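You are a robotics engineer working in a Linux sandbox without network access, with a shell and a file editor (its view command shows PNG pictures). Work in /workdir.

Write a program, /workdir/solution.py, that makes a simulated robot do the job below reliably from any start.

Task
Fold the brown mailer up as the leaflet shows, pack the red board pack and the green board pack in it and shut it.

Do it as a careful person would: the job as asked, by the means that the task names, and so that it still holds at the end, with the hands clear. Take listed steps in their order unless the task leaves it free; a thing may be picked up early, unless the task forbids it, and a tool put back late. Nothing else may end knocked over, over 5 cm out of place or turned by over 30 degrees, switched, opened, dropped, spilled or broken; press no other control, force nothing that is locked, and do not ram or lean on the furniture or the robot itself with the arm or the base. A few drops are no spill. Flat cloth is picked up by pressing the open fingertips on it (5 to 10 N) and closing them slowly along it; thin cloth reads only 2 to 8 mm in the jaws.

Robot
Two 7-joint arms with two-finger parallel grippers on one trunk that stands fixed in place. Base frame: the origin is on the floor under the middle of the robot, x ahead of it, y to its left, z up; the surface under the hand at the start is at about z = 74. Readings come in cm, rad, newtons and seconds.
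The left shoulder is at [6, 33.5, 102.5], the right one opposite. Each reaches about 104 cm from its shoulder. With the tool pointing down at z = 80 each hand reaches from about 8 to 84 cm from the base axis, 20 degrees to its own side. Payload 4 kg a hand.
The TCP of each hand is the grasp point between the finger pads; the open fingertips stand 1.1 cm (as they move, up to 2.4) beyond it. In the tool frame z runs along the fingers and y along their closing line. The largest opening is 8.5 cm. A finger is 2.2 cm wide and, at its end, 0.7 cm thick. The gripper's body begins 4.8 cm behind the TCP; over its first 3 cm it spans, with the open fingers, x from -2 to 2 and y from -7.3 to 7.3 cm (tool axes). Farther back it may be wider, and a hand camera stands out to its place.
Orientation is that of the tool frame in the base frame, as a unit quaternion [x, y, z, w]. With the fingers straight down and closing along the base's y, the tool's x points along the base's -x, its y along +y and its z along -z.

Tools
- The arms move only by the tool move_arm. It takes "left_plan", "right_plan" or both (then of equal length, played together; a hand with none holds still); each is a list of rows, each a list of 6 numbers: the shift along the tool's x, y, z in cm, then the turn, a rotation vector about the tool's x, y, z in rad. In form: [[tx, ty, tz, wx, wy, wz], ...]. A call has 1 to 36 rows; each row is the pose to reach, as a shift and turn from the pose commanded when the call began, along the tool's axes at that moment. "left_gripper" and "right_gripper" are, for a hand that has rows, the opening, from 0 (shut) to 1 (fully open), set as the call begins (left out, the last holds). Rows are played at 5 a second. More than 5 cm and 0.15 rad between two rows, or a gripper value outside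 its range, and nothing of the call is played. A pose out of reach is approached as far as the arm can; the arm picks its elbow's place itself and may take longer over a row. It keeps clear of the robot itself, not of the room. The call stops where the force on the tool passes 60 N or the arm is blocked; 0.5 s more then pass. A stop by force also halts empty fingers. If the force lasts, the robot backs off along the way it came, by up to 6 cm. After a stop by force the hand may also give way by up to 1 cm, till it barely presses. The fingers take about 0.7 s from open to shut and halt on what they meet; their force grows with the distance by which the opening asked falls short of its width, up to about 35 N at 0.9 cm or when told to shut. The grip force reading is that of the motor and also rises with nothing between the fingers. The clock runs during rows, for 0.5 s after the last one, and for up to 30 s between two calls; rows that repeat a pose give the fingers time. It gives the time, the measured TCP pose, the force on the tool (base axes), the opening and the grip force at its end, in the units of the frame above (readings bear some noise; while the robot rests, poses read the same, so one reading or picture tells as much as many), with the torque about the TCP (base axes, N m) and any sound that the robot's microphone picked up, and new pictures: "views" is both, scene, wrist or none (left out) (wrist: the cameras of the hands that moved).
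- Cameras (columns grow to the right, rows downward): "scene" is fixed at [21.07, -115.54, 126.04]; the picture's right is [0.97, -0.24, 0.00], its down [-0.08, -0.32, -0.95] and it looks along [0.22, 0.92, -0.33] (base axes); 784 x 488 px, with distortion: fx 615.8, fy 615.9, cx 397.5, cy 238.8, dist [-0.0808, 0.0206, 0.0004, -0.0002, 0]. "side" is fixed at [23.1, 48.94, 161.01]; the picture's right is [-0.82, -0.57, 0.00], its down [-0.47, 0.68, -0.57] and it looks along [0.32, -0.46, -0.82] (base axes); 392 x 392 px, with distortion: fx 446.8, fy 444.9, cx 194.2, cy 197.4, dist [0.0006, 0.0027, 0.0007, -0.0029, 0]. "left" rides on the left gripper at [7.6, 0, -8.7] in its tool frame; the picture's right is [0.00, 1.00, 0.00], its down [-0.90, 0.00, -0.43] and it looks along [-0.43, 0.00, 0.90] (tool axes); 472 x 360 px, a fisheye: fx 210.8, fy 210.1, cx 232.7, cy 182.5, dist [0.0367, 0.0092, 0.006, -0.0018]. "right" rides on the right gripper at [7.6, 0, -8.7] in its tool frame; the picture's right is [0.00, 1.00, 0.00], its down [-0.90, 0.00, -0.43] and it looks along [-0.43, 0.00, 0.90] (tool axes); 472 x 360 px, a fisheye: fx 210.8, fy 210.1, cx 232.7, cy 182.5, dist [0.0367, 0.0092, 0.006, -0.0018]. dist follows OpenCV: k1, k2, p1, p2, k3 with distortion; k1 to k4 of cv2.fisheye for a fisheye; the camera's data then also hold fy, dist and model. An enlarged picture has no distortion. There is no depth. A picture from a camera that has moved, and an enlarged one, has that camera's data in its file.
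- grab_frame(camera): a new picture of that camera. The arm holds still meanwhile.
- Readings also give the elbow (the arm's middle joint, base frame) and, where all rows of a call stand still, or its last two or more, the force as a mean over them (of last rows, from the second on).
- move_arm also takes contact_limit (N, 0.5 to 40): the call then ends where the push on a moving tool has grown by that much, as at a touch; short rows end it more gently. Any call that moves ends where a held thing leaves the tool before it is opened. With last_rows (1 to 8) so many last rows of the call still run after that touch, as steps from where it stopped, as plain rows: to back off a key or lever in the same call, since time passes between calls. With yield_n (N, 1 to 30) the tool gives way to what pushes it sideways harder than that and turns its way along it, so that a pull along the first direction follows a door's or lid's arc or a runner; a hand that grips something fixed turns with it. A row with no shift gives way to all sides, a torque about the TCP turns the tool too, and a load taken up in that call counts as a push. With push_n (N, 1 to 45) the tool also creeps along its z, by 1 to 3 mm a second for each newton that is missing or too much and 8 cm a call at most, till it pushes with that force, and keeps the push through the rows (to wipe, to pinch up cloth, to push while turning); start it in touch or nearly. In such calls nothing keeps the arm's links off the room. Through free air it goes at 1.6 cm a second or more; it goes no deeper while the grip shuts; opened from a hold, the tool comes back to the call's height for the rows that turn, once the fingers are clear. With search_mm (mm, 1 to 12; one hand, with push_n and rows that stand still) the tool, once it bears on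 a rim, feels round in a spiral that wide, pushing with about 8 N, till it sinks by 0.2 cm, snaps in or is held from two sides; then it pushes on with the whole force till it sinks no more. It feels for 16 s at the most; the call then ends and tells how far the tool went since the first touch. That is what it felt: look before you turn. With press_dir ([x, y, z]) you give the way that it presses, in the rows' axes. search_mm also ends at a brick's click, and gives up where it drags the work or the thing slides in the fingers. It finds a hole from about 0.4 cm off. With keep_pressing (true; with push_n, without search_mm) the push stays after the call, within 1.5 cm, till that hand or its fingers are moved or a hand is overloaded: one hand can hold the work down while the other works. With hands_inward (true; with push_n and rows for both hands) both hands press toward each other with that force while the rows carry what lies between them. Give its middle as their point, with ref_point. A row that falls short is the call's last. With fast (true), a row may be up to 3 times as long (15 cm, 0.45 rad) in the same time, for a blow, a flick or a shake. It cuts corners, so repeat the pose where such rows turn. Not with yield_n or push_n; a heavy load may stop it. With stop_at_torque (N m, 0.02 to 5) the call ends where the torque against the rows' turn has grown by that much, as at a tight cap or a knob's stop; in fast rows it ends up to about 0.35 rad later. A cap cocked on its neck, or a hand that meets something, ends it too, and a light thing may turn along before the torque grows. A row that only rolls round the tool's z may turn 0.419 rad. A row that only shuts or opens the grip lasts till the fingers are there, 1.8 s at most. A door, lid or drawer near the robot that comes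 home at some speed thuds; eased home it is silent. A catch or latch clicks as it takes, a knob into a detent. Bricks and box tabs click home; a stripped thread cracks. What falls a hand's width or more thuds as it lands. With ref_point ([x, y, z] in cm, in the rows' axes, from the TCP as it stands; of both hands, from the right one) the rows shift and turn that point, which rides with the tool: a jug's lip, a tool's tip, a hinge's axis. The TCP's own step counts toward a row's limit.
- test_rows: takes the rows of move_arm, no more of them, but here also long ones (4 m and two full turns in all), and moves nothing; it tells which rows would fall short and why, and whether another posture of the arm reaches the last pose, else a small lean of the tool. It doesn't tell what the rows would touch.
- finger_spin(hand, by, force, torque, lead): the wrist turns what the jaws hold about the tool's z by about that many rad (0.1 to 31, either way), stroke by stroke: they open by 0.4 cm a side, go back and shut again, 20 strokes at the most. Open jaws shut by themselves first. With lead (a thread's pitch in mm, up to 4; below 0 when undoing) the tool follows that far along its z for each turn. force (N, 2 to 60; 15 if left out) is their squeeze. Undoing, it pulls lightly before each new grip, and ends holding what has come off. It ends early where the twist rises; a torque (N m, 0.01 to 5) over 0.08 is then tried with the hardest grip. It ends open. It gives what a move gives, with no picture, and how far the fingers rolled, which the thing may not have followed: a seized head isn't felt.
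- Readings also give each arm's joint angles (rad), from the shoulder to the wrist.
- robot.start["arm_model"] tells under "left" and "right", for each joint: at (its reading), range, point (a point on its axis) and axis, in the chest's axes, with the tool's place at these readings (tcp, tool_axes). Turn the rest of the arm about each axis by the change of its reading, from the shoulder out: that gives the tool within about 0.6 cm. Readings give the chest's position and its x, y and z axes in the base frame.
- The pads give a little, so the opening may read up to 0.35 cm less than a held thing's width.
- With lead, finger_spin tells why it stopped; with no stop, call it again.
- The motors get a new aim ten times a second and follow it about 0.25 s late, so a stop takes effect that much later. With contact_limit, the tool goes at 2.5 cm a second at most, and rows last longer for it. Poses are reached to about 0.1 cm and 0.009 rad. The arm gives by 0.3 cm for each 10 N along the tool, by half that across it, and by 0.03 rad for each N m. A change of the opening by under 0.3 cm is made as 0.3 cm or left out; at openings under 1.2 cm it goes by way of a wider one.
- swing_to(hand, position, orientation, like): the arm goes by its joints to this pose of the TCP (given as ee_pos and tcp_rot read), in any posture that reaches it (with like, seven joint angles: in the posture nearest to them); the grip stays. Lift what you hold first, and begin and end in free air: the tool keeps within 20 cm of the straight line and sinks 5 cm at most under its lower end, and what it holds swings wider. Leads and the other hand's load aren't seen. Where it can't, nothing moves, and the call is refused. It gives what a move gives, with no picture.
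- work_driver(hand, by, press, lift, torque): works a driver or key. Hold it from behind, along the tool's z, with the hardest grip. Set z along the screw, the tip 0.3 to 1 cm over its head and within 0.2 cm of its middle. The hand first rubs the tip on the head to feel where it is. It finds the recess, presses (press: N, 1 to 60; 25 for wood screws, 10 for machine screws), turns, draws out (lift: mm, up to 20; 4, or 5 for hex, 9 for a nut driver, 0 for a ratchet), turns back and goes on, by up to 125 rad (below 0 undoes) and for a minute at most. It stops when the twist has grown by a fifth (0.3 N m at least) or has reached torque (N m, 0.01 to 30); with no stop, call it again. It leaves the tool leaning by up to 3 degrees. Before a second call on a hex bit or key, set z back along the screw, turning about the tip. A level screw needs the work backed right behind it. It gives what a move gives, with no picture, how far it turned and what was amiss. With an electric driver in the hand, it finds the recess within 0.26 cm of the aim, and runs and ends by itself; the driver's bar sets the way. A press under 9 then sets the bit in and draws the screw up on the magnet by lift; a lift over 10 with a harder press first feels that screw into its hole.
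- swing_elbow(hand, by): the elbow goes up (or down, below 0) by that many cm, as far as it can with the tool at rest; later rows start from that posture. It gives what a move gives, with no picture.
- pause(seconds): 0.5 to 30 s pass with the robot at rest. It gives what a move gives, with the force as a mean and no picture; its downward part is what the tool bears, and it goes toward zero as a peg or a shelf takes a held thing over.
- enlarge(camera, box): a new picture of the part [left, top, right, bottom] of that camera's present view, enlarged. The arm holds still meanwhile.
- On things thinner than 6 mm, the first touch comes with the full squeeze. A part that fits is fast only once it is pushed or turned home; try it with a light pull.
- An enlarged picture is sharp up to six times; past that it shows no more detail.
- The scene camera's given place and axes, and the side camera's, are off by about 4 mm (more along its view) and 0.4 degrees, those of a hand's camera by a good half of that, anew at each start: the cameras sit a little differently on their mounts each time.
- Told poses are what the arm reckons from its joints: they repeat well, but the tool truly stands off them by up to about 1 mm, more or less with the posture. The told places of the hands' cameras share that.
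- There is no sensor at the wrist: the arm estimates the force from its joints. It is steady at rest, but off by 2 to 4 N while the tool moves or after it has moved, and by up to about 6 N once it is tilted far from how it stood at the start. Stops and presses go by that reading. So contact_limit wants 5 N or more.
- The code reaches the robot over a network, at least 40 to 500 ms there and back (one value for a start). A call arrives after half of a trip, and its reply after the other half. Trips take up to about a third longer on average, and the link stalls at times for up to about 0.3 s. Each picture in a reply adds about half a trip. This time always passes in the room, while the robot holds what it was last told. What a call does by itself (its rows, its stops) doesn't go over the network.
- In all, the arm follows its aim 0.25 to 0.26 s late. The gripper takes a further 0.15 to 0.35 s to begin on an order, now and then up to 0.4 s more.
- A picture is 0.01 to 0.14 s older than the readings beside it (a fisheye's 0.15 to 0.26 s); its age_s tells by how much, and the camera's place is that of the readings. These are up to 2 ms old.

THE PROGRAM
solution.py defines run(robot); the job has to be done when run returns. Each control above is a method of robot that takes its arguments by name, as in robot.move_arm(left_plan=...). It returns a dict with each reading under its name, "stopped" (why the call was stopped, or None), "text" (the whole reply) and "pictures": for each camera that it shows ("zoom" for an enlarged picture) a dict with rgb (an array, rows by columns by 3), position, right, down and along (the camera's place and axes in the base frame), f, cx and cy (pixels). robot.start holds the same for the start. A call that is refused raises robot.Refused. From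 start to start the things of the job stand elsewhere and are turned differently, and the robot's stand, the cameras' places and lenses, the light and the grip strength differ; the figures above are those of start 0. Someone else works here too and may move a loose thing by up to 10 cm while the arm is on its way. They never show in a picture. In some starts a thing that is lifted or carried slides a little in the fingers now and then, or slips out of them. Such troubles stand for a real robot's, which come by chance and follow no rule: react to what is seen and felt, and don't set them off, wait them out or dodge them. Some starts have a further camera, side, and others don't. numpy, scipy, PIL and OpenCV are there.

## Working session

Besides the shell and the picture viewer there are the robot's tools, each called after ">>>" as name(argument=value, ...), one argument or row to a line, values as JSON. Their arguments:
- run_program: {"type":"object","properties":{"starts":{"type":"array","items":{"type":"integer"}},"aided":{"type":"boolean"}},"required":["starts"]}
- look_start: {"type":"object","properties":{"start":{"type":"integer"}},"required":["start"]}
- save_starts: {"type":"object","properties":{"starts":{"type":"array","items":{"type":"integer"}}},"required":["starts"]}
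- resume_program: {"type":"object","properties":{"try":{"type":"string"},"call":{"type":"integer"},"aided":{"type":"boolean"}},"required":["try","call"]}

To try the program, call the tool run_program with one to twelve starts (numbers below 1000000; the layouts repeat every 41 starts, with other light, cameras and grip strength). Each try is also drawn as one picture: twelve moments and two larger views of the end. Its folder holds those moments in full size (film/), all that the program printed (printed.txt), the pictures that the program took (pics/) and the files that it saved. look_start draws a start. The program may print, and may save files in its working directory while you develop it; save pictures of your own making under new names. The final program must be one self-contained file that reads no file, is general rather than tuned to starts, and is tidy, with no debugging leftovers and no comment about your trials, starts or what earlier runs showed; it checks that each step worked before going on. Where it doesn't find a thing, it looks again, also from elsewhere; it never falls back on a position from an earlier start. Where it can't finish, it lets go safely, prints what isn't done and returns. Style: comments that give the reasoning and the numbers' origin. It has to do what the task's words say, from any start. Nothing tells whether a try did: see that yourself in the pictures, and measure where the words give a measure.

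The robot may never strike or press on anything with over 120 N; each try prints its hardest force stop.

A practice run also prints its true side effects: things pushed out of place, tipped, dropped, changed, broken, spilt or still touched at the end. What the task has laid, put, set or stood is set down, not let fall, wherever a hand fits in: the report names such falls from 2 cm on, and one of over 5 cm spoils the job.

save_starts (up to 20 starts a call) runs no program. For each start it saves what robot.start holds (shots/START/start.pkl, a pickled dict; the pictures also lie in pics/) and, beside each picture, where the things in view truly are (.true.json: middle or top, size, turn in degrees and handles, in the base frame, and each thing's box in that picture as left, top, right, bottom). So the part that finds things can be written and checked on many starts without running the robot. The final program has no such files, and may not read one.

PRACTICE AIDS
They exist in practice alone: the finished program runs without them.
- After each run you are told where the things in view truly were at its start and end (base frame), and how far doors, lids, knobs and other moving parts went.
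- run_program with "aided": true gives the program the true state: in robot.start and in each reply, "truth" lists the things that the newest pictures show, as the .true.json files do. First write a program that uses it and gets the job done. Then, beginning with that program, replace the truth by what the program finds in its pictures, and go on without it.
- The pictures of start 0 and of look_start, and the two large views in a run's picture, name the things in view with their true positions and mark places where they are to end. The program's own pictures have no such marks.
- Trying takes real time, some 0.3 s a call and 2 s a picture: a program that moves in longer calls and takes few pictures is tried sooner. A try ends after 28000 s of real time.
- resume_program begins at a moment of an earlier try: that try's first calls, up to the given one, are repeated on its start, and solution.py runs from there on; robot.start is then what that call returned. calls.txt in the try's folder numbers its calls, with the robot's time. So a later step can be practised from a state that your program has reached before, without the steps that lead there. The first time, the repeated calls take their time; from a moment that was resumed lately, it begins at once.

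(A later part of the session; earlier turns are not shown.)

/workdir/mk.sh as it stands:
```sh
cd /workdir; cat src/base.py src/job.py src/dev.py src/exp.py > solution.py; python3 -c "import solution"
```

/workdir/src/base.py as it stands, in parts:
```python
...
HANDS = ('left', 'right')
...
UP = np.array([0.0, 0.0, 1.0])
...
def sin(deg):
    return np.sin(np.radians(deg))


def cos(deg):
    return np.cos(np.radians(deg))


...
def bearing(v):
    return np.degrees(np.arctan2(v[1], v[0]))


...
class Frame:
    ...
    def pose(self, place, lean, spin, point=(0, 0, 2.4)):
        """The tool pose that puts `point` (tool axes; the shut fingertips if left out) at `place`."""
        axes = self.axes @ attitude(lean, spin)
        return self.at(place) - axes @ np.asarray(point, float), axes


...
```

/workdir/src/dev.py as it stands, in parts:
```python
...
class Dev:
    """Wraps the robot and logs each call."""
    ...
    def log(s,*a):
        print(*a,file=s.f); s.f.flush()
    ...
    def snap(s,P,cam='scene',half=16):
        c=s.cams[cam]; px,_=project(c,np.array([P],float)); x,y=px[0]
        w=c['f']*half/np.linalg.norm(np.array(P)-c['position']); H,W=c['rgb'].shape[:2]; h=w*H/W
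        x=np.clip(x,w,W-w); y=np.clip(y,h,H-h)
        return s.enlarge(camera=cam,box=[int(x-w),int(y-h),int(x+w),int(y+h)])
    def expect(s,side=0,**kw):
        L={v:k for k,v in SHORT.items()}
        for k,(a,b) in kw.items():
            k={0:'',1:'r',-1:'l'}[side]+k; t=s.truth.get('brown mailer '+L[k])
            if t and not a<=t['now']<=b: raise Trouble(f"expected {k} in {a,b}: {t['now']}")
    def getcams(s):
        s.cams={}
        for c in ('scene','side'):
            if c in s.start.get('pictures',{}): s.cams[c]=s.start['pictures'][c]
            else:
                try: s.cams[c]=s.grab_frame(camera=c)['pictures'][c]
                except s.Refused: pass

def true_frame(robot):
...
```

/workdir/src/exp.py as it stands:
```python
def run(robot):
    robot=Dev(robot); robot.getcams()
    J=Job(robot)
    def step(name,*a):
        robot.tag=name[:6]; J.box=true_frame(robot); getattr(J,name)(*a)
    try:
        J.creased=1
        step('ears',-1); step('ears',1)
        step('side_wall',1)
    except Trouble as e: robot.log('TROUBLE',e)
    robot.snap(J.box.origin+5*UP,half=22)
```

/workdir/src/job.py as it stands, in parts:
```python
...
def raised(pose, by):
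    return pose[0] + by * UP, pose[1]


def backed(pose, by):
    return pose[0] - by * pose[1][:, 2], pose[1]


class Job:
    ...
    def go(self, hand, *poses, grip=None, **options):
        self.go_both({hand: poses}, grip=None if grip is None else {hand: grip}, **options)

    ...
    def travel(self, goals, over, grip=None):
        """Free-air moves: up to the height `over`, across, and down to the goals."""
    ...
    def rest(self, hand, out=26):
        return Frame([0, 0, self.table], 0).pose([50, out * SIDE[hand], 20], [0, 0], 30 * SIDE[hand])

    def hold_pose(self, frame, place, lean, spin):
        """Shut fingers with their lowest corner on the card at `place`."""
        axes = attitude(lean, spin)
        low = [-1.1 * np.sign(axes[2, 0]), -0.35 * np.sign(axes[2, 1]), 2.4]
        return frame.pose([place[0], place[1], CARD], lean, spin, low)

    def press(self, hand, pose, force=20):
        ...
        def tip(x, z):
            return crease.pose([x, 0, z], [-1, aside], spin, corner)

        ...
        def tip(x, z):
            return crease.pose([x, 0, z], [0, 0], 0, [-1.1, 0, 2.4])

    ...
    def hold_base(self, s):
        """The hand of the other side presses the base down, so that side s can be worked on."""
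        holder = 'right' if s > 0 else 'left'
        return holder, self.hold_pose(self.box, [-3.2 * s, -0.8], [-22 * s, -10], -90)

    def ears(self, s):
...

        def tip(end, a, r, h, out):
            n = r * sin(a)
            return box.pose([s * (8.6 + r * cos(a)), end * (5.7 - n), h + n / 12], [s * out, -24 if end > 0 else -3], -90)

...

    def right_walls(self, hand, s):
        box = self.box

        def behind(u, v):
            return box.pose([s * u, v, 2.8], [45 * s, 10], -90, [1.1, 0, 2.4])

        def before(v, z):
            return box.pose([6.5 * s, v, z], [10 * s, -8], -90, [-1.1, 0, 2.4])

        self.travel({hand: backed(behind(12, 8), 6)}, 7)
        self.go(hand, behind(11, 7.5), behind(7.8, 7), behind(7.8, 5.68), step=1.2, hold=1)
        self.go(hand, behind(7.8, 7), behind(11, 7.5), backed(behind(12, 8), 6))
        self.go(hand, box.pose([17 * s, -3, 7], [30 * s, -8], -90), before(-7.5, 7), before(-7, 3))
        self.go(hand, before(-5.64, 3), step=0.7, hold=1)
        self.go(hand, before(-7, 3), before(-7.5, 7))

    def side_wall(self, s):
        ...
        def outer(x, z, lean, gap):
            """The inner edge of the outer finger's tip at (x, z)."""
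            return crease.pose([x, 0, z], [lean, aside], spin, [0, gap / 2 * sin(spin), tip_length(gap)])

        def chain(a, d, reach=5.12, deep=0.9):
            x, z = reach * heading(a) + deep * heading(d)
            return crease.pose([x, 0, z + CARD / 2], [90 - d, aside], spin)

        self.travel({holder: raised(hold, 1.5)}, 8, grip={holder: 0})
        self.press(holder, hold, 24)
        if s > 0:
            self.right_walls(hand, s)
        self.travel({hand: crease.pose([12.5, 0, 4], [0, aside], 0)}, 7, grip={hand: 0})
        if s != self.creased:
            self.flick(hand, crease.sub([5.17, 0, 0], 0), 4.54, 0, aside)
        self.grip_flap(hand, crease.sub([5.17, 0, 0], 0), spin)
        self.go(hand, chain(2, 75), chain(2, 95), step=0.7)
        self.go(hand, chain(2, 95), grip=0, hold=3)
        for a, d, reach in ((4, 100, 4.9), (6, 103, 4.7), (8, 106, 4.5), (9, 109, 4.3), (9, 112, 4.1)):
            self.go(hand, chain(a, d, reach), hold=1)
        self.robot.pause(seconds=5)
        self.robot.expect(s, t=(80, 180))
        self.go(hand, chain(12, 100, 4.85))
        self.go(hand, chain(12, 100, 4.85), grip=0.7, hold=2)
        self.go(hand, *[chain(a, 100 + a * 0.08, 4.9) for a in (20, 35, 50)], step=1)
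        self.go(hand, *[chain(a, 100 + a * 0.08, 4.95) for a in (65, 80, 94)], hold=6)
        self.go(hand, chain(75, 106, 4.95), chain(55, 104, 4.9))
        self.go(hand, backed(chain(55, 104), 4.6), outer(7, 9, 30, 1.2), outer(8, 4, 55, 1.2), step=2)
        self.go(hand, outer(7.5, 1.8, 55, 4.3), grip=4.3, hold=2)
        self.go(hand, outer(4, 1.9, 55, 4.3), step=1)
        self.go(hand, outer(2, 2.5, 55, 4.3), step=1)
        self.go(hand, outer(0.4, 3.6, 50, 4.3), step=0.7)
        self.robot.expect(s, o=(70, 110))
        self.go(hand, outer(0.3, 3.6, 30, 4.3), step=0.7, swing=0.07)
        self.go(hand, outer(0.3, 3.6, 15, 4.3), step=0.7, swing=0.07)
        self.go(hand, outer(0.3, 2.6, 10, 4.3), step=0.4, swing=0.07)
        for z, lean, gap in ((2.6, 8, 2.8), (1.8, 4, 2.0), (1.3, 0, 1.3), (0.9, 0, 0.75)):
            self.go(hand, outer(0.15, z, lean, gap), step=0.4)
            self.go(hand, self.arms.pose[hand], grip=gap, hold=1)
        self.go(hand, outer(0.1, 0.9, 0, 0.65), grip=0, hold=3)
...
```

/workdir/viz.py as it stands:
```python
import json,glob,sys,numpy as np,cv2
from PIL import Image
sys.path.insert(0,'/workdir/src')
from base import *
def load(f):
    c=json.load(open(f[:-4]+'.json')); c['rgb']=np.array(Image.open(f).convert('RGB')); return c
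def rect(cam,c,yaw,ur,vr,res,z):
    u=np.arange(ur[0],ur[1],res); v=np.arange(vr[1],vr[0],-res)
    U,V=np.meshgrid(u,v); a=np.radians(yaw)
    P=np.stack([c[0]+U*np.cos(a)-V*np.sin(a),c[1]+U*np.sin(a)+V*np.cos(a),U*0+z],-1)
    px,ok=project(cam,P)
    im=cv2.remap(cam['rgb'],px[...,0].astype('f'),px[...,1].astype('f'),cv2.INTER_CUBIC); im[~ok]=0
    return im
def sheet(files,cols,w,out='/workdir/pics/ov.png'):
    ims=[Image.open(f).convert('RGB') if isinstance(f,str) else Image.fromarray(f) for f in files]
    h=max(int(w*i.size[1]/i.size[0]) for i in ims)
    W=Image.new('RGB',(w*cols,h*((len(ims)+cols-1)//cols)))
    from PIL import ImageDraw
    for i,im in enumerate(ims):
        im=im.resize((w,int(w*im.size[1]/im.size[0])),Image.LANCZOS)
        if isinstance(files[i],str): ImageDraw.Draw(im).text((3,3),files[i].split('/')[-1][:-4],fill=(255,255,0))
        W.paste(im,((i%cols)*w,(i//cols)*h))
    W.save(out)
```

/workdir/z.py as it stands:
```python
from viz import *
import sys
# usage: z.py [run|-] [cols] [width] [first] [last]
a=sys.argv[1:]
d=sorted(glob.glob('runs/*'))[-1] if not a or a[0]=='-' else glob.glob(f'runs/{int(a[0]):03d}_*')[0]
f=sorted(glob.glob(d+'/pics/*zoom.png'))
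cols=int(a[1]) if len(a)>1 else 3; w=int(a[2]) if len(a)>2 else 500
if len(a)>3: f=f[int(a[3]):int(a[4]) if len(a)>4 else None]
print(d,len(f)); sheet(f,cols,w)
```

```bash
cd /workdir; ./lg 29 x | head -80; ./lg 25 | tail -60
```

```text
0 star  L:[50.1,26.0,96.3]o0.0 R:[49.9,-26.0,96.5]o0.0 [49.9,-1.0] y89 lbe-8 lfe-12 rbe-8 rfe-12 rt7 ri32 
3 EARS L:[50.0,2.8,78.1] R:[44.5,-19.3,84.3] F88 B88 
4 L:[50.1,2.8,76.6]f[0,1,4] 
5 L:f[-4,5,18] 
6 L:[50.2,2.8,76.6] R:[41.0,-13.9,78.0] 
7 R:[43.6,-14.3,77.8]f[-3,1,2] lbe10 
8 R:[45.2,-14.2,77.8]f[-7,0,3] B94 lbe25 
9 L:[50.4,2.8,76.6] R:[46.0,-14.2,77.8]f[-11,-7,5] [50.2,-1.0,74.2] y90 B99 lo-2 lt3 
10 L:[50.5,2.9,76.6]f[-1,5,17] R:[46.7,-14.0,77.9]f[-13,-11,9] [50.4,-0.9,74.2] y91 t1 lbe29 lo-4 
11 L:[50.6,3.0,76.6] R:[47.1,-13.8,77.9]f[-16,-16,12] [50.6,-0.8,74.2] y92 t1 L-2 
12 L:[50.8,3.0,76.6]f[3,6,16] R:[47.9,-12.2,77.5]f[-2,-1,0] [51.1,-0.6] y95 B92 L0 lbe64 lo-0 lt1 
13 L:[50.6,3.0,76.6]f[0,7,17] R:[48.0,-12.0,82.3] [50.7,-0.4] y93 B69 lbe98 lw9 
14 R:[59.1,-17.7,82.2] 
15 R:[59.3,-15.2,78.6]f[0,-8,6] F75 lfe-9 
16 R:[57.1,-15.3,78.9]f[-2,-11,16] F92 lfe6 
17 R:[55.3,-15.3,78.4]f[0,-13,8] [50.7,-0.4,74.3] y93 t1 F124 B71 lfe10 lo-5 lt5 
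18 L:[50.6,3.0,76.7]f[-1,8,21] R:[54.9,-15.3,78.2]f[6,-13,4] [50.7,-0.4,74.3] y93 t2 F132 B74 lo-7 ro2 
19 L:[50.5,3.1,76.7] R:[54.5,-15.2,78.2]f[8,-19,5] [50.6,-0.4,74.3] y92 t2 lt7 
20 R:[53.9,-14.5,78.6]f[4,-21,13] [50.5,-0.3,74.3] y92 t2 
21 R:[53.8,-14.2,78.7]f[4,-26,17] F134 
22 L:[50.6,2.7,76.6]f[2,2,15] R:[52.6,-12.0,82.4]f[-2,1,-1] [50.2,-0.3] y89 F93 lfe-14 rfe-31 lo0 lt0 
23 L:[50.0,26.0,96.4]f[1,-2,-1] R:[50.0,-26.0,96.4] 
24 L:[45.4,18.2,84.4]f[0,2,-1] R:[50.2,-4.1,78.2] 
25 L:[45.3,18.2,84.4] R:[50.2,-4.2,76.6]f[-2,-1,5] 
26 R:[50.2,-4.2,76.5]f[-7,-4,19] 
27 L:[41.8,12.9,77.9] 
28 L:[44.3,13.2,77.8] B86 rbe11 
29 L:[46.1,13.0,77.8] B92 rbe30 ro0 
30 L:[46.9,12.7,77.7] rbe44 
31 L:[47.6,12.1,77.6] rbe59 
32 L:[48.2,11.7,77.6] rbe68 
33 L:[48.6,11.0,77.5] rbe80 
34 L:[48.6,10.7,82.2] R:[50.3,-4.2,76.5] B80 rbe89 
35 L:[59.9,16.1,82.1] R:[50.3,-4.2,76.6] 
36 L:[60.2,13.7,78.7]f[5,9,9] F82 
37 L:[58.4,14.2,79.0]f[7,15,16] F76 rfe-7 
38 L:[55.8,14.2,79.0]f[-4,21,24] F103 rfe7 
39 L:[55.0,14.1,78.7]f[-6,23,19] [50.2,-0.3,74.2] y89 t1 F120 ro-3 
40 L:[55.0,12.7,78.2]f[10,6,6] F137 rfe5 
41 L:[54.8,12.4,78.3]f[14,7,7] 
42 L:[54.4,11.7,78.3]f[2,-1,2] R:[50.4,-4.3,76.7]f[-1,-2,2] [49.9,-0.5] y91 rfe0 ro-0 stops so far: 1, the hardest at 60 N stopped in row 1 (right hand): the force on the tool passed its limit at 60 N (the readings are from after the stop)
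TROUBLE stopped in row 1 (right hand): the force on the tool passed its limit at 60 N (the readings are from after the stop); the commanded pose is now the measured one
23 B68 L0 T1 
24 L:f[-6,2,9] B145 lbe-7 rbe-4 
25 paus L:f[-3,1,5] B150 lbe-22 rbe-22 
27 L:f[1,-1,-1] B88 lbe-8 rbe-8 
28 R:f[-2,0,-2] 
29 
30 
31 EARS 
32 L:f[-2,2,5] 
33 L:f[-6,5,18] 
34 R:f[-1,-1,2] B86 
35 L:f[-1,3,17] [50.3,-1.0] y91 B91 lbe78 
36 B77 lbe87 
37 R:f[-4,-3,0] 
38 R:f[-3,0,0] 
39 F91 lfe78 
40 F82 
41 L:f[1,-1,0] 
42 
43 R:f[-3,0,5] 
44 R:f[-8,-2,19] 
45 
46 L:f[0,2,0] B90 rbe80 
47 B79 
48 [50.4,-1.0] y91 
49 
50 F92 rfe77 
51 F82 rfe82 
52 R:f[-1,0,1] 
53 SIDE_W L:f[0,-1,0] 
54 R:f[-4,-1,6] 
55 R:f[-7,-3,18] 
56 L:o4.02 
57 
58 
59 L:o1.21 ro2 rt10 ri42 
60 L:o0.59 ro7 rt14 ri52 
61 ro45 rt12 ri42 
62 L:f[0,0,4]o0.7 rbe91 rfe91 ro91 rt5 ri19 
63 L:f[1,-1,0]o0.59 rbe81 rfe82 ro54 ri28 
64 ro44 rt7 ri30 
65 L:o4.33 
66 rbe86 rfe86 ro74 ri33 
67 rbe89 rfe89 ro90 
68 rt12 ri44 
69 rt18 ri63 
70 ri79 
72 [50.4,-0.9] y91 ri99 
74 ro86 ri105 
75 L:o2.85 ro88 rt16 ri116 
76 ro90 ri129 
77 L:o2.03 rt23 
78 R:f[-2,-1,4] [50.5,-0.9] y92 B81 rt30 ri127 stopped in row 1 (left hand): the held thing left the tool
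79 R:f[-6,-3,20] rt32 ri129 
80 L:o1.36 rt40 ri127 
82 L:o0.59 R:f[-3,-1,4] rt52 stopped in row 3 (left hand): the held thing left the tool
83 R:f[-6,-3,20] 
84 L:o2.54 rt41 ri120 
85 rbe81 rfe82 ro52 rt26 ri75 
86 R:f[-2,0,-1] 
```

```bash
cd /workdir; python3 - <<'E'
s=open('src/job.py').read()
old=s[s.index("        for a, d, reach in ((4, 100, 4.9)"):s.index("        self.robot.pause(seconds=5)\n        self.robot.expect(s, t=")]
new='''        for x, z, d in ((4.9, 0.35, 100), (4.6, 0.5, 104), (4.3, 0.5, 108), (4.05, 0.45, 111), (3.85, 0.2, 114), (3.8, -0.1, 116), (3.85, -0.4, 116)):
            self.go(hand, chain(bearing([x, z]), d, np.hypot(x, z)), hold=1)
'''
s=s.replace(old,new)
s=s.replace("        self.robot.pause(seconds=5)\n        self.robot.expect(s, t=(80, 180))","        self.robot.pause(seconds=5)\n        self.robot.enlarge(camera=hand, box=[156,110,316,270])\n        self.robot.expect(s, t=(80, 180))")
open('src/job.py','w').write(s)
open('src/exp.py','w').write('''def run(robot):
    robot=Dev(robot); robot.getcams()
    J=Job(robot)
    def step(name,*a):
        robot.tag=name[:6]; J.box=true_frame(robot); getattr(J,name)(*a)
    try:
        J.creased=1
        step('side_wall',1)
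    except Trouble as e: robot.log('TROUBLE',e)
    robot.snap(J.box.origin+5*UP,half=22)
''')
E
sh mk.sh
```

```text
(no output)
```

>>> resume_program(
  try="025_start0",
  call=75,
  aided=true,
)

```text
start 0: the program ran to its end; ended at 258 s after 38 calls; force stops 0; side effects: pk box is still touched; pk box right inner is still touched; picture: runs/030_start0/film.png
truly, at the start (base frame, cm): brown mailer middle [47.8, -4.2, 74.1], turned -96.0 degrees; red board pack middle [43.7, 27.6, 75.0], turned 54.0 degrees; brown mailer inside top [48.2, -4.2, 74.2], turned -96.0 degrees; green board pack middle [41.0, -28.1, 75.0], turned -8.0 degrees; brown mailer right inner wall middle [46.0, -20.4, 74.1], turned to 0.0 degrees (shut 90.0, open 0.0); brown mailer right wall top middle [46.3, -17.9, 74.1], turned to 0.0 degrees (shut 90.0, open 0.0); brown mailer right outer wall middle [46.6, -15.3, 74.1], turned to -0.0 degrees (shut 90.0, open 0.0); brown mailer right back ear middle [54.4, -16.0, 74.1], turned to 0.0 degrees (shut 90.0, open 0.0); brown mailer right front ear middle [38.9, -14.3, 74.1], turned to -0.0 degrees (shut 90.0, open 0.0); brown mailer right lid wing middle [62.7, -15.6, 74.1], turned to 0.0 degrees (shut 90.0, open 0.0); brown mailer back wall middle [55.7, -5.0, 74.1], turned to -0.0 degrees (shut 90.0, open 0.0); brown mailer left inner wall middle [49.6, 12.0, 74.1], turned to 0.0 degrees (shut 90.0, open 0.0); brown mailer left front ear middle [41.3, 7.6, 74.1], turned to -0.0 degrees (shut 90.0, open 0.0); brown mailer left wall top middle [49.3, 9.5, 74.1], turned to 0.0 degrees (shut 90.0, open 0.0); brown mailer left outer wall middle [49.0, 7.0, 74.1], turned to -0.0 degrees (shut 90.0, open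 0.0); brown mailer front wall middle [40.0, -3.3, 74.1], turned to 0.0 degrees (shut 90.0, open 0.0)
truly, at the end (base frame, cm): brown mailer middle [50.6, -1.0, 74.1], turned 91.0 degrees; red board pack middle [43.7, 27.6, 75.0], turned 54.0 degrees; brown mailer inside top [50.2, -1.0, 74.2], turned 91.0 degrees; green board pack middle [41.0, -28.1, 75.0], turned -8.0 degrees; brown mailer right front ear middle [53.6, 8.0, 76.4], turned to 82.7 degrees (shut 90.0, open 0.0); brown mailer right inner wall middle [50.3, 10.3, 75.9], turned to 22.7 degrees (shut 90.0, open 0.0); brown mailer right back ear middle [47.1, 7.9, 76.4], turned to 82.7 degrees (shut 90.0, open 0.0); brown mailer left back ear middle [47.5, -9.8, 76.4], turned to 86.7 degrees (shut 90.0, open 0.0); brown mailer left front ear middle [54.1, -10.0, 76.4], turned to 78.3 degrees (shut 90.0, open 0.0); brown mailer front wall middle [56.2, -0.8, 76.4], turned to 88.1 degrees (shut 90.0, open 0.0); brown mailer right outer wall middle [50.3, 10.2, 74.2], turned to 2.0 degrees (shut 90.0, open 0.0); brown mailer back wall middle [44.9, -1.1, 76.5], turned to 87.9 degrees (shut 90.0, open 0.0); brown mailer right wall top middle [50.3, 12.4, 74.5], turned to 123.1 degrees (shut 90.0, open 0.0); brown mailer left outer wall middle [50.8, -12.2, 74.1], turned to 0.0 degrees (shut 90.0, open 0.0); brown mailer right lid wing middle [44.4, 8.6, 84.5], turned to 0.7 degrees (shut 90.0, open 0.0); brown mailer left wall top middle [50.9, -14.7, 74.1], turned to 1.1 degrees (shut 90.0, open 0.0)
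truly, parts that move: brown mailer right inner wall turns from 90 (shut) to 0 (open) degrees: 0 at the start, -24.5 to 73.2 on the way, 22.7 at the end; brown mailer right wall top turns from 90 (shut) to 0 (open) degrees: 0 at the start, 0 to 130.4 on the way, 123.1 at the end; brown mailer right outer wall turns from 90 (shut) to 0 (open) degrees: -0 at the start, -0 to 14.3 on the way, 2 at the end; brown mailer right back ear turns from 90 (shut) to 0 (open) degrees: 0 at the start, 0 to 83.4 on the way, 82.7 at the end; brown mailer right front ear turns from 90 (shut) to 0 (open) degrees: -0 at the start, -0 to 92 on the way, 82.7 at the end; brown mailer right lid wing turns from 90 (shut) to 0 (open) degrees: 0 at the start, 0 to 0.8 on the way, 0.7 at the end; brown mailer back wall turns from 90 (shut) to 0 (open) degrees: -0 at the start, -0 to 90.4 on the way, 87.9 at the end; brown mailer left inner wall turns from 90 (shut) to 0 (open) degrees: 0 at the start, 0 to 0 on the way, 0 at the end
```

```bash
cd /workdir; ./lg - x; python3 z.py - 3 500
```

```text
0 star  L:[50.0,26.0,96.4]o0.0 R:[49.9,-26.0,96.5]o0.0 [50.4,-1.0] y91 lbe87 lfe78 rbe81 rfe82 rt7 ri32 
3 SIDE_W R:[50.6,-4.8,78.0] F82 B79 
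4 R:[50.7,-4.8,76.6]f[-3,0,4] 
5 L:[49.9,26.0,96.4] R:[50.6,-4.8,76.5]f[-9,-4,22] 
6 L:[39.5,16.6,82.5] R:[50.7,-4.8,76.5] 
7 L:[43.0,8.3,78.2] B90 
8 L:[39.7,16.6,82.5] B88 
9 L:[58.6,6.2,79.0] 
10 L:[57.3,6.1,79.1] F92 
11 L:[59.2,6.2,83.1] F88 
12 L:[51.0,20.3,80.4] [50.4,-0.9] y91 
13 L:[50.7,19.9,81.0]o4.02 R:[50.7,-4.7,76.5] 
14 L:[50.7,17.9,77.2]f[-2,1,4] R:[50.8,-4.7,76.5] 
15 L:[50.8,15.5,77.2]f[-1,0,0] R:f[-6,-3,21] 
16 L:[50.8,14.8,77.2]o1.21 ro2 rt10 ri42 
17 L:[51.1,12.8,77.4] ro7 rt17 ri62 
18 L:[51.1,12.8,77.5]f[2,2,-2]o0.2 [50.5,-0.9] y91 ri69 
19 L:[51.1,12.5,77.6]f[-1,4,0] ro9 rt19 ri72 
20 L:[51.1,12.3,77.7]f[-1,8,0] ro11 rt21 
21 L:[51.2,12.1,77.6] rt26 
22 L:[51.2,11.6,77.6]f[0,12,2] R:[50.8,-4.8,76.5] ro7 rt78 ri27 
23 L:[51.2,11.3,77.6]f[-3,13,10] rfe86 ro9 rt98 ri8 
24 L:[51.2,11.1,77.7]f[-6,14,18] rfe90 rt110 ri-4 
25 L:[51.2,11.1,77.6]f[-8,13,22] [50.5,-1.0] y91 rt118 ri-12 
26 paus L:[51.2,11.0,77.6]f[-7,12,19] F90 rfe92 rt130 ri-24 
28 L:[51.2,11.9,78.3]f[2,-3,-2] F88 rfe82 ro14 rt79 ri6 
29 L:[51.2,12.1,78.3]f[1,0,0]o0.59 ro2 rt86 ri8 
30 L:[51.2,10.2,81.0] ro4 rt96 ri11 
31 L:[51.3,6.6,82.1] ro0 rt75 ri4 
32 L:[51.2,9.9,81.3] 
33 L:[51.0,17.6,79.8] [50.6,-1.0] y91 
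34 L:[51.0,16.0,78.8]o4.33 rt78 
35 L:[51.2,12.5,78.9]f[1,3,-1] ro2 rt106 ri11 
36 L:[51.2,10.5,79.5] rbe83 rt126 ri21 
37 L:[51.2,8.6,80.7] R:[50.9,-4.8,76.5] rt123 
TROUBLE expected ro in (70, 110): 2.2
runs/030_start0 2
```

```bash
cd /workdir; python3 - <<'E'
s=open('src/job.py').read()
old=s[s.index("        for x, z, d in ((4.9, 0.35, 100)"):s.index("        self.go(hand, outer(0.4, 3.6, 50, 4.3), step=0.7)")]
new='''        self.go(hand, *[chain(bearing([x, z]), d, np.hypot(x, z)) for x, z, d in ((4.9, 0.35, 100), (4.6, 0.5, 104), (4.3, 0.5, 108), (4.05, 0.45, 111), (3.85, 0.2, 114), (3.8, -0.1, 116), (3.85, -0.4, 116))])
        self.robot.pause(seconds=5)
        self.go(hand, chain(8, 105, 4.7), chain(20, 108, 4.8))
        for a in (35, 50, 62, 75):
            self.go(hand, chain(a, 115, 4.85), step=1)
        self.robot.pause(seconds=3)
        self.go(hand, chain(45, 112, 4.85), step=1)
        self.go(hand, chain(45, 112, 4.85), grip=1.3, hold=2)
        self.go(hand, backed(chain(45, 108), 4.6), outer(7, 9, 30, 1.2), outer(8, 4, 55, 1.2), step=2)
        self.go(hand, outer(7.5, 1.2, 55, 4.3), grip=4.3, hold=2)
        self.go(hand, outer(4, 1.3, 55, 4.3), step=1)
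        self.go(hand, outer(3, 1.8, 55, 4.3), step=1)
        self.go(hand, outer(2, 2.8, 55, 4.3), step=1)
'''
s=s.replace(old,new)
open('src/job.py','w').write(s)
E
sh mk.sh
```

```text
(no output)
```

>>> resume_program(
  try="025_start0",
  call=75,
  aided=true,
)

```text
start 0: the program ran to its end; ended at 285 s after 52 calls; force stops 0; side effects: none; picture: runs/031_start0/film.png
truly, at the start (base frame, cm): brown mailer middle [47.8, -4.2, 74.1], turned -96.0 degrees; red board pack middle [43.7, 27.6, 75.0], turned 54.0 degrees; brown mailer inside top [48.2, -4.2, 74.2], turned -96.0 degrees; green board pack middle [41.0, -28.1, 75.0], turned -8.0 degrees; brown mailer right inner wall middle [46.0, -20.4, 74.1], turned to 0.0 degrees (shut 90.0, open 0.0); brown mailer right wall top middle [46.3, -17.9, 74.1], turned to 0.0 degrees (shut 90.0, open 0.0); brown mailer right outer wall middle [46.6, -15.3, 74.1], turned to -0.0 degrees (shut 90.0, open 0.0); brown mailer right back ear middle [54.4, -16.0, 74.1], turned to 0.0 degrees (shut 90.0, open 0.0); brown mailer right front ear middle [38.9, -14.3, 74.1], turned to -0.0 degrees (shut 90.0, open 0.0); brown mailer right lid wing middle [62.7, -15.6, 74.1], turned to 0.0 degrees (shut 90.0, open 0.0); brown mailer back wall middle [55.7, -5.0, 74.1], turned to -0.0 degrees (shut 90.0, open 0.0); brown mailer left inner wall middle [49.6, 12.0, 74.1], turned to 0.0 degrees (shut 90.0, open 0.0); brown mailer left front ear middle [41.3, 7.6, 74.1], turned to -0.0 degrees (shut 90.0, open 0.0); brown mailer left wall top middle [49.3, 9.5, 74.1], turned to 0.0 degrees (shut 90.0, open 0.0); brown mailer left outer wall middle [49.0, 7.0, 74.1], turned to -0.0 degrees (shut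 90.0, open 0.0); brown mailer front wall middle [40.0, -3.3, 74.1], turned to 0.0 degrees (shut 90.0, open 0.0)
truly, at the end (base frame, cm): brown mailer middle [50.6, -0.9, 74.1], turned 91.0 degrees; red board pack middle [43.7, 27.6, 75.0], turned 54.0 degrees; brown mailer inside top [50.2, -0.9, 74.2], turned 91.0 degrees; green board pack middle [41.0, -28.1, 75.0], turned -8.0 degrees; brown mailer left lid wing middle [44.8, -10.7, 84.5], turned to 1.2 degrees (shut 90.0, open 0.0); brown mailer right lid wing middle [44.3, 8.7, 84.5], turned to 0.8 degrees (shut 90.0, open 0.0); brown mailer left inner wall middle [51.0, -17.2, 74.2], turned to 0.0 degrees (shut 90.0, open 0.0); brown mailer left wall top middle [50.9, -14.7, 74.1], turned to 1.1 degrees (shut 90.0, open 0.0); brown mailer right wall top middle [50.4, 7.7, 78.8], turned to 90.3 degrees (shut 90.0, open 0.0); brown mailer left back ear middle [47.5, -9.7, 76.4], turned to 86.7 degrees (shut 90.0, open 0.0); brown mailer left front ear middle [54.1, -9.9, 76.4], turned to 78.2 degrees (shut 90.0, open 0.0); brown mailer tuck flap middle [44.2, -1.0, 91.8], turned to 0.8 degrees (shut 90.0, open 0.0); brown mailer left outer wall middle [50.9, -12.1, 74.1], turned to 0.3 degrees (shut 90.0, open 0.0); brown mailer right outer wall middle [50.4, 8.0, 76.5], turned to 89.4 degrees (shut 90.0, open 0.0); brown mailer right inner wall middle [50.4, 7.5, 76.5], turned to 90.2 degrees (shut 90.0, open 0.0); brown mailer right front ear middle [53.7, 7.8, 76.4], turned to 89.5 degrees (shut 90.0, open 0.0)
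truly, parts that move: brown mailer right inner wall turns from 90 (shut) to 0 (open) degrees: 0 at the start, -23.4 to 90.4 on the way, 90.2 at the end; brown mailer right wall top turns from 90 (shut) to 0 (open) degrees: 0 at the start, 0 to 129.7 on the way, 90.3 at the end; brown mailer right outer wall turns from 90 (shut) to 0 (open) degrees: -0 at the start, -0 to 89.8 on the way, 89.4 at the end; brown mailer right back ear turns from 90 (shut) to 0 (open) degrees: 0 at the start, 0 to 92.6 on the way, 89.5 at the end; brown mailer right front ear turns from 90 (shut) to 0 (open) degrees: -0 at the start, -0 to 96.1 on the way, 89.5 at the end; brown mailer right lid wing turns from 90 (shut) to 0 (open) degrees: 0 at the start, 0 to 0.8 on the way, 0.8 at the end; brown mailer back wall turns from 90 (shut) to 0 (open) degrees: -0 at the start, -0 to 90.7 on the way, 87 at the end; brown mailer left inner wall turns from 90 (shut) to 0 (open) degrees: 0 at the start, 0 to 0 on the way, 0 at the end
```

```bash
cd /workdir; ./lg - | tail -n +14; python3 z.py - 2 600
```

```text
15 
16 L:o1.21 ro3 rt10 ri41 
17 ro7 rt17 ri63 
18 L:o0.2 [50.5,-0.9] y91 ri69 
19 L:f[-10,14,22] R:f[-6,-2,21] rfe93 ro9 rt111 ri-5 
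20 paus L:f[-6,10,19] [50.5,-1.0] y91 F90 rfe96 rt130 ri-23 
21 L:f[2,-2,-3] F88 rfe82 ro22 rt80 ri6 
22 ro37 rt64 ri13 
23 F86 B85 rbe84 rfe84 ro51 rt53 ri10 
24 L:f[5,-2,-7] ro62 rt44 
25 F84 rbe87 rfe87 ro74 rt37 ri3 
26 paus [50.5,-0.9] y91 
27 L:f[3,-4,-4] rbe82 rfe82 ro49 rt54 ri9 
28 L:f[2,-1,0]o1.29 ro42 rt60 ri5 
29 ro40 
30 L:o4.29 
31 B83 ro52 rt89 ri8 
32 L:f[0,2,-1] rfe84 ro58 rt87 
33 ro54 rt84 
34 rbe88 rfe88 ro84 rt72 ri5 
35 [50.6,-0.9] y91 rt79 
36 rbe92 ro87 ri19 
37 ri38 
38 L:f[2,-2,0] rbe89 rt87 ri34 
39 L:o2.85 rt92 ri39 
40 B85 rfe90 ro89 rt94 ri53 
41 L:o2.03 rt97 ri57 
42 F86 rt100 ri63 
43 L:o1.64 rt96 ri67 
44 L:f[0,-6,7] 
45 L:f[0,-1,-1]o0.82 R:f[-3,-1,2] rt90 ri90 heard: click, click stopped in row 2 (left hand): the held thing left the tool
46 R:f[-6,-3,24] B87 
47 L:f[2,3,0]o0.62 
49 L:f[0,-1,-1]o2.54 
50 
51 R:f[0,0,0] 
runs/031_start0 2
```

View /workdir/pics/ov.png

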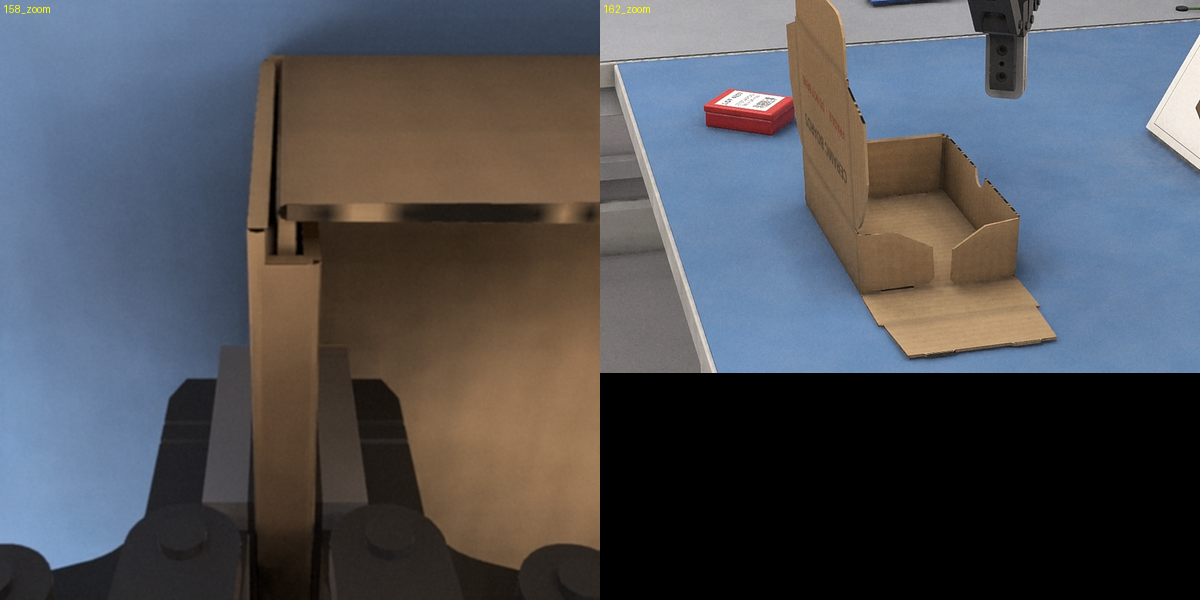

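```bash
cd /workdir; cp src/job.py src/job_click.bak; ./lg - x | sed -n '19,46p'
```

```text
20 paus L:[51.2,11.0,77.6]f[-6,10,19] R:[50.8,-4.8,76.5] [50.5,-1.0] y91 F90 rfe96 rt130 ri-23 
21 L:[51.2,11.3,78.8]f[2,-2,-3] F88 rfe82 ro22 rt80 ri6 
22 L:[51.2,10.4,79.8] ro37 rt64 ri13 
23 L:[51.2,9.6,80.6] F86 B85 rbe84 rfe84 ro51 rt53 ri10 
24 L:[51.3,8.9,81.1]f[5,-2,-7] ro62 rt44 
25 L:[51.3,7.9,81.5] R:[50.8,-4.7,76.5] F84 rbe87 rfe87 ro74 rt37 ri3 
26 paus L:[51.3,7.8,81.5] R:[50.8,-4.7,76.6] [50.5,-0.9] y91 
27 L:[51.3,9.9,80.5]f[3,-4,-4] R:[50.8,-4.7,76.5] rbe82 rfe82 ro49 rt54 ri9 
28 L:[51.2,9.9,80.6]f[2,-1,0]o1.29 ro42 rt60 ri5 
29 L:[50.9,17.5,79.9] ro40 
30 L:[51.1,16.0,78.2]o4.29 
31 L:[51.1,12.5,78.3] B83 ro52 rt89 ri8 
32 L:[51.2,11.5,78.8]f[0,2,-1] rfe84 ro58 rt87 
33 L:[51.2,10.5,79.8] ro54 rt84 
34 L:[51.3,8.6,80.7] rbe88 rfe88 ro84 rt72 ri5 
35 L:[51.3,7.6,80.5] [50.6,-0.9] y91 rt79 
36 L:[51.3,6.7,80.3] rbe92 ro87 ri19 
37 L:[51.3,6.5,79.2] ri38 
38 L:[51.3,7.0,79.2]f[2,-2,0] rbe89 rt87 ri34 
39 L:[51.2,7.0,79.2]o2.85 rt92 ri39 
40 L:[51.3,7.2,78.3] B85 rfe90 ro89 rt94 ri53 
41 L:o2.03 rt97 ri57 
42 L:[51.3,7.4,77.8] F86 rt100 ri63 
43 L:[51.3,7.3,77.8]o1.64 rt96 ri67 
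44 L:f[0,-6,7] R:[50.9,-4.7,76.5] 
45 L:[51.3,7.8,77.3]f[0,-1,-1]o0.82 R:[50.9,-4.7,76.6]f[-3,-1,2] rt90 ri90 heard: click, click stopped in row 2 (left hand): the held thing left the tool
46 L:[51.2,7.6,77.4] R:[50.9,-4.6,76.5]f[-6,-3,24] B87 
47 L:[51.2,7.7,77.3]f[2,3,0]o0.62 
```

```bash
cd /workdir; python3 - <<'E'
s=open('src/job.py').read()
old=s[s.index("        self.go(hand, chain(8, 105, 4.7), chain(20, 108, 4.8))"):]
new='''        self.go(hand, *[chain(a, d, 4.7, 0.4) for a, d in ((10, 108), (20, 110), (35, 115))], step=1)
        self.go(hand, *[chain(a, 115, 4.7, 0.4) for a in (50, 62, 75)], step=1, hold=8)
        loose = chain(45, 112, 4.75, 0.4)
        self.go(hand, chain(60, 115, 4.7, 0.4), loose, step=1)
        self.go(hand, loose, grip=1.3, hold=2)
        self.go(hand, backed(chain(45, 108), 4.6), outer(7, 9, 30, 1.2), outer(8, 4, 55, 1.2), step=2)
        self.go(hand, outer(7.5, 1.2, 55, 4.3), grip=4.3, hold=2)
        self.go(hand, outer(4, 1.3, 55, 4.3), outer(3, 1.8, 55, 4.3), outer(2, 2.8, 55, 4.3), outer(0.4, 3.6, 50, 4.3), step=1)
        self.robot.expect(s, o=(70, 110))
        self.go(hand, outer(0.3, 3.6, 15, 4.3), outer(0.3, 2.6, 10, 4.3), outer(0.15, 2.6, 8, 2.8), step=0.5, swing=0.09)
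        self.go(hand, outer(0.15, 2.6, 8, 2.8), outer(0.15, 2.6, 8, 2.8), outer(0.15, 1.8, 4, 2), grip=2.4, step=0.4)
        self.go(hand, outer(0.15, 1.8, 4, 2), outer(0.15, 1.8, 2, 1.3), outer(0.15, 1.5, 0, 1.1), grip=1.5, step=0.4)
        self.go(hand, outer(0.1, 1.5, 0, 0.65), grip=0, hold=3)
        self.go(hand, self.arms.pose[hand], grip=2.5, hold=2)
        self.go(hand, raised(self.arms.pose[hand], 6))
        self.travel({h: self.rest(h) for h in HANDS}, 9)
'''
s=s.replace(old,new)
open('src/job.py','w').write(s)
e=open('src/exp.py').read().replace("step('side_wall',1)","step('side_wall',-1)")
open('src/exp.py','w').write(e)
E
sh mk.sh; tail -n 4 runs/031_start0/calls.txt | cut -c1-150
```

```text
124 279.6 s move_arm
125 281.1 s move_arm
126 284.2 s move_arm
127 284.6 s enlarge
```

>>> resume_program(
  try="031_start0",
  call=126,
  aided=true,
)

```text
start 0: the program ran to its end; ended at 360 s after 36 calls; force stops 0; side effects: none; picture: runs/032_start0/film.png
truly, at the start (base frame, cm): brown mailer middle [47.8, -4.2, 74.1], turned -96.0 degrees; red board pack middle [43.7, 27.6, 75.0], turned 54.0 degrees; brown mailer inside top [48.2, -4.2, 74.2], turned -96.0 degrees; green board pack middle [41.0, -28.1, 75.0], turned -8.0 degrees; brown mailer right inner wall middle [46.0, -20.4, 74.1], turned to 0.0 degrees (shut 90.0, open 0.0); brown mailer right wall top middle [46.3, -17.9, 74.1], turned to 0.0 degrees (shut 90.0, open 0.0); brown mailer right outer wall middle [46.6, -15.3, 74.1], turned to -0.0 degrees (shut 90.0, open 0.0); brown mailer right back ear middle [54.4, -16.0, 74.1], turned to 0.0 degrees (shut 90.0, open 0.0); brown mailer right front ear middle [38.9, -14.3, 74.1], turned to -0.0 degrees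 (shut 90.0, open 0.0); brown mailer right lid wing middle [62.7, -15.6, 74.1], turned to 0.0 degrees (shut 90.0, open 0.0); brown mailer back wall middle [55.7, -5.0, 74.1], turned to -0.0 degrees (shut 90.0, open 0.0); brown mailer left inner wall middle [49.6, 12.0, 74.1], turned to 0.0 degrees (shut 90.0, open 0.0); brown mailer left front ear middle [41.3, 7.6, 74.1], turned to -0.0 degrees (shut 90.0, open 0.0); brown mailer left wall top middle [49.3, 9.5, 74.1], turned to 0.0 degrees (shut 90.0, open 0.0); brown mailer left outer wall middle [49.0, 7.0, 74.1], turned to -0.0 degrees (shut 90.0, open 0.0); brown mailer front wall middle [40.0, -3.3, 74.1], turned to 0.0 degrees (shut 90.0, open 0.0)
truly, at the end (base frame, cm): brown mailer middle [50.5, 0.0, 74.1], turned 91.0 degrees; red board pack middle [43.7, 27.6, 75.0], turned 54.0 degrees; brown mailer inside top [50.1, 0.0, 74.2], turned 91.0 degrees; green board pack middle [41.0, -28.1, 75.0], turned -8.0 degrees; brown mailer left lid wing middle [44.8, -9.8, 84.5], turned to 1.1 degrees (shut 90.0, open 0.0); brown mailer right lid wing middle [44.4, 9.6, 84.5], turned to 0.7 degrees (shut 90.0, open 0.0); brown mailer left wall top middle [50.8, -11.9, 78.0], turned to 25.8 degrees (shut 90.0, open 0.0); brown mailer left inner wall middle [50.7, -9.9, 79.4], turned to 72.1 degrees (shut 90.0, open 0.0); brown mailer right wall top middle [50.3, 8.6, 78.8], turned to 97.0 degrees (shut 90.0, open 0.0); brown mailer left outer wall middle [50.7, -10.3, 75.9], turned to 50.5 degrees (shut 90.0, open 0.0); brown mailer right outer wall middle [50.3, 8.9, 76.5], turned to 89.4 degrees (shut 90.0, open 0.0); brown mailer right inner wall middle [50.4, 8.4, 76.4], turned to 82.4 degrees (shut 90.0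, open 0.0); brown mailer left back ear middle [47.4, -8.8, 76.4], turned to 86.8 degrees (shut 90.0, open 0.0); brown mailer right front ear middle [53.6, 8.7, 76.4], turned to 89.5 degrees (shut 90.0, open 0.0); brown mailer left front ear middle [54.0, -8.7, 76.4], turned to 85.3 degrees (shut 90.0, open 0.0); brown mailer tuck flap middle [44.4, -0.1, 91.8], turned to 0.8 degrees (shut 90.0, open 0.0)
truly, parts that move: brown mailer right inner wall turns from 90 (shut) to 0 (open) degrees: 0 at the start, -23.4 to 90.4 on the way, 82.4 at the end; brown mailer right wall top turns from 90 (shut) to 0 (open) degrees: 0 at the start, 0 to 129.7 on the way, 97 at the end; brown mailer right outer wall turns from 90 (shut) to 0 (open) degrees: -0 at the start, -0 to 90 on the way, 89.4 at the end; brown mailer right back ear turns from 90 (shut) to 0 (open) degrees: 0 at the start, 0 to 92.6 on the way, 89.5 at the end; brown mailer right front ear turns from 90 (shut) to 0 (open) degrees: -0 at the start, -0 to 96.1 on the way, 89.5 at the end; brown mailer right lid wing turns from 90 (shut) to 0 (open) degrees: 0 at the start, 0 to 0.8 on the way, 0.7 at the end; brown mailer back wall turns from 90 (shut) to 0 (open) degrees: -0 at the start, -0 to 90.7 on the way, 87.8 at the end; brown mailer left inner wall turns from 90 (shut) to 0 (open) degrees: 0 at the start, 0 to 128.7 on the way, 72.1 at the end
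```

```bash
cd /workdir; ./lg - ; python3 z.py - 1 800
```

```text
0 star  L:o2.54 R:o0.0 [50.6,-0.9] y91 lbe87 lfe78 rfe90 ro89 rt90 ri90 
3 SIDE_W L:o0.0 F87 B87 rbe90 
4 L:f[-2,0,16] rt97 ri84 
5 L:f[-4,1,22] 
6 L:f[-2,0,19] 
7 
8 R:f[0,1,7] 
9 R:f[0,-9,4] 
10 R:f[-1,-8,0] [50.6,-0.8] y91 lt10 li11 
11 R:f[0,-3,1] lt13 li47 
12 R:f[1,0,1] lt1 li20 
13 R:f[-4,-1,0]o4.02 
14 R:f[-2,-2,3] 
15 R:f[-2,-2,0] lt3 li24 
16 R:f[-2,2,0]o1.25 [50.6,-0.8,74.2] y91 t1 lo6 lt7 li35 
17 R:f[-1,-2,0] [50.6,-0.8] y91 lo10 lt13 li60 
18 R:o0.2 li73 
19 L:f[0,0,12] R:f[-5,-10,18] [50.6,0.0] y92 lo12 lt29 
20 paus [50.6,0.1] y92 ri82 
21 R:f[1,2,-3] [50.5,0.1,74.3] y91 t2 lfe76 lo25 lt23 li65 
22 R:f[0,-1,0] [50.5,0.1] y92 lfe86 lo64 lt15 li35 
23 R:f[1,3,-1] [50.5,0.1,74.3] y91 t1 lfe81 lo36 lt17 li57 
24 R:f[0,-1,1]o1.29 [50.5,0.1] y91 li46 
25 L:f[1,-3,10] R:f[-4,-1,2] lo31 lt15 li40 
26 R:o4.29 
27 [50.5,0.1] y92 lfe87 lo70 lt21 li56 
28 R:f[0,5,3]o4.41 lbe89 lo81 li102 
29 R:f[-4,8,20]o2.92 lfe89 lo84 lt3 li125 
30 L:f[-1,0,2] R:f[0,0,0]o1.52 [50.6,-0.2] y91 lo90 lt45 li127 stopped in row 3 (right hand): the held thing left the tool
31 L:f[0,-4,16] lt48 li129 
32 R:f[0,8,0]o0.62 lt52 li127 
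33 R:f[0,-1,1]o2.54 [50.6,-0.2,74.2] y91 t1 lt43 li121 
34 [50.6,-0.2,74.3] y91 t1 lfe85 lo51 lt26 li73 
35 L:f[2,-1,-1] [50.5,0.0] y91 lbe87 
runs/032_start0 1
```

```bash
cd /workdir; python3 - <<'E'
s=open('src/job.py').read()
s=s.replace("self.hold_pose(self.box, [-3.2 * s, -0.8], [-22 * s, -10], -90)","self.hold_pose(self.box, [-4.2 * s, -0.8], [-22 * s, -7], 90 + 90 * s)")
old=s[s.index("        def tip(end, a, r, h, out):"):s.index("    def right_walls")]
new='''        def tip(end, a, r, h, out, ahead):
            return box.pose([s * (8.6 + r * cos(a)), end * (5.7 - r * sin(a)), h], [s * out, -ahead], -90)

        for end in (1, -1):
            angles = [-60, -25, 0, 25, 45, 65, 90, 110, 127, 142 - 2 * end]
            sweep = [tip(end, *row) for row in zip(
                angles, np.interp(angles, [-60, -25, 25, 90], [5, 4.1, 3.9, 3.3]),
                np.interp(angles, [-25, 65, 140], [1.0, 1.5, 1.2]),
                np.interp(angles, [25, 65, 110, 140], [40, 33, 18, 12]),
                np.interp(angles, [-25, 0, 65, 90], [-14, -8, 20, 24] if end > 0 else [14, 12, 3, 3]))]
            if end == 1:
                self.travel({holder: raised(hold, 1.5), hand: backed(sweep[0], 9)}, 7.5, grip={hand: 0, holder: 0})
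                self.press(holder, hold)
            else:
                self.travel({hand: backed(sweep[0], 5)}, 7)
            self.go(hand, sweep[0], step=2.5)
            for p in sweep[1:7]:
                self.go(hand, p, step=1.5)
            self.go(hand, *sweep[7:], hold=18, step=1.5)
            self.go(hand, sweep[7], sweep[5], raised(sweep[5], 4.5), step=1.5)
        self.travel({h: self.rest(h) for h in HANDS}, 8)

'''
s=s.replace(old,new)
s=s.replace("        if s > 0:\n            self.right_walls(hand, s)\n","")
s=s.replace("self.press(holder, hold, 24)","self.press(holder, hold, 28)")
open('src/job.py','w').write(s)
e=open('src/exp.py').read().replace("step('side_wall',-1)","step('ears',-1); step('ears',1); step('side_wall',1); robot.expect(1,t=(80,100)); step('side_wall',-1)")
open('src/exp.py','w').write(e)
E
sh mk.sh
```

```text
(no output)
```

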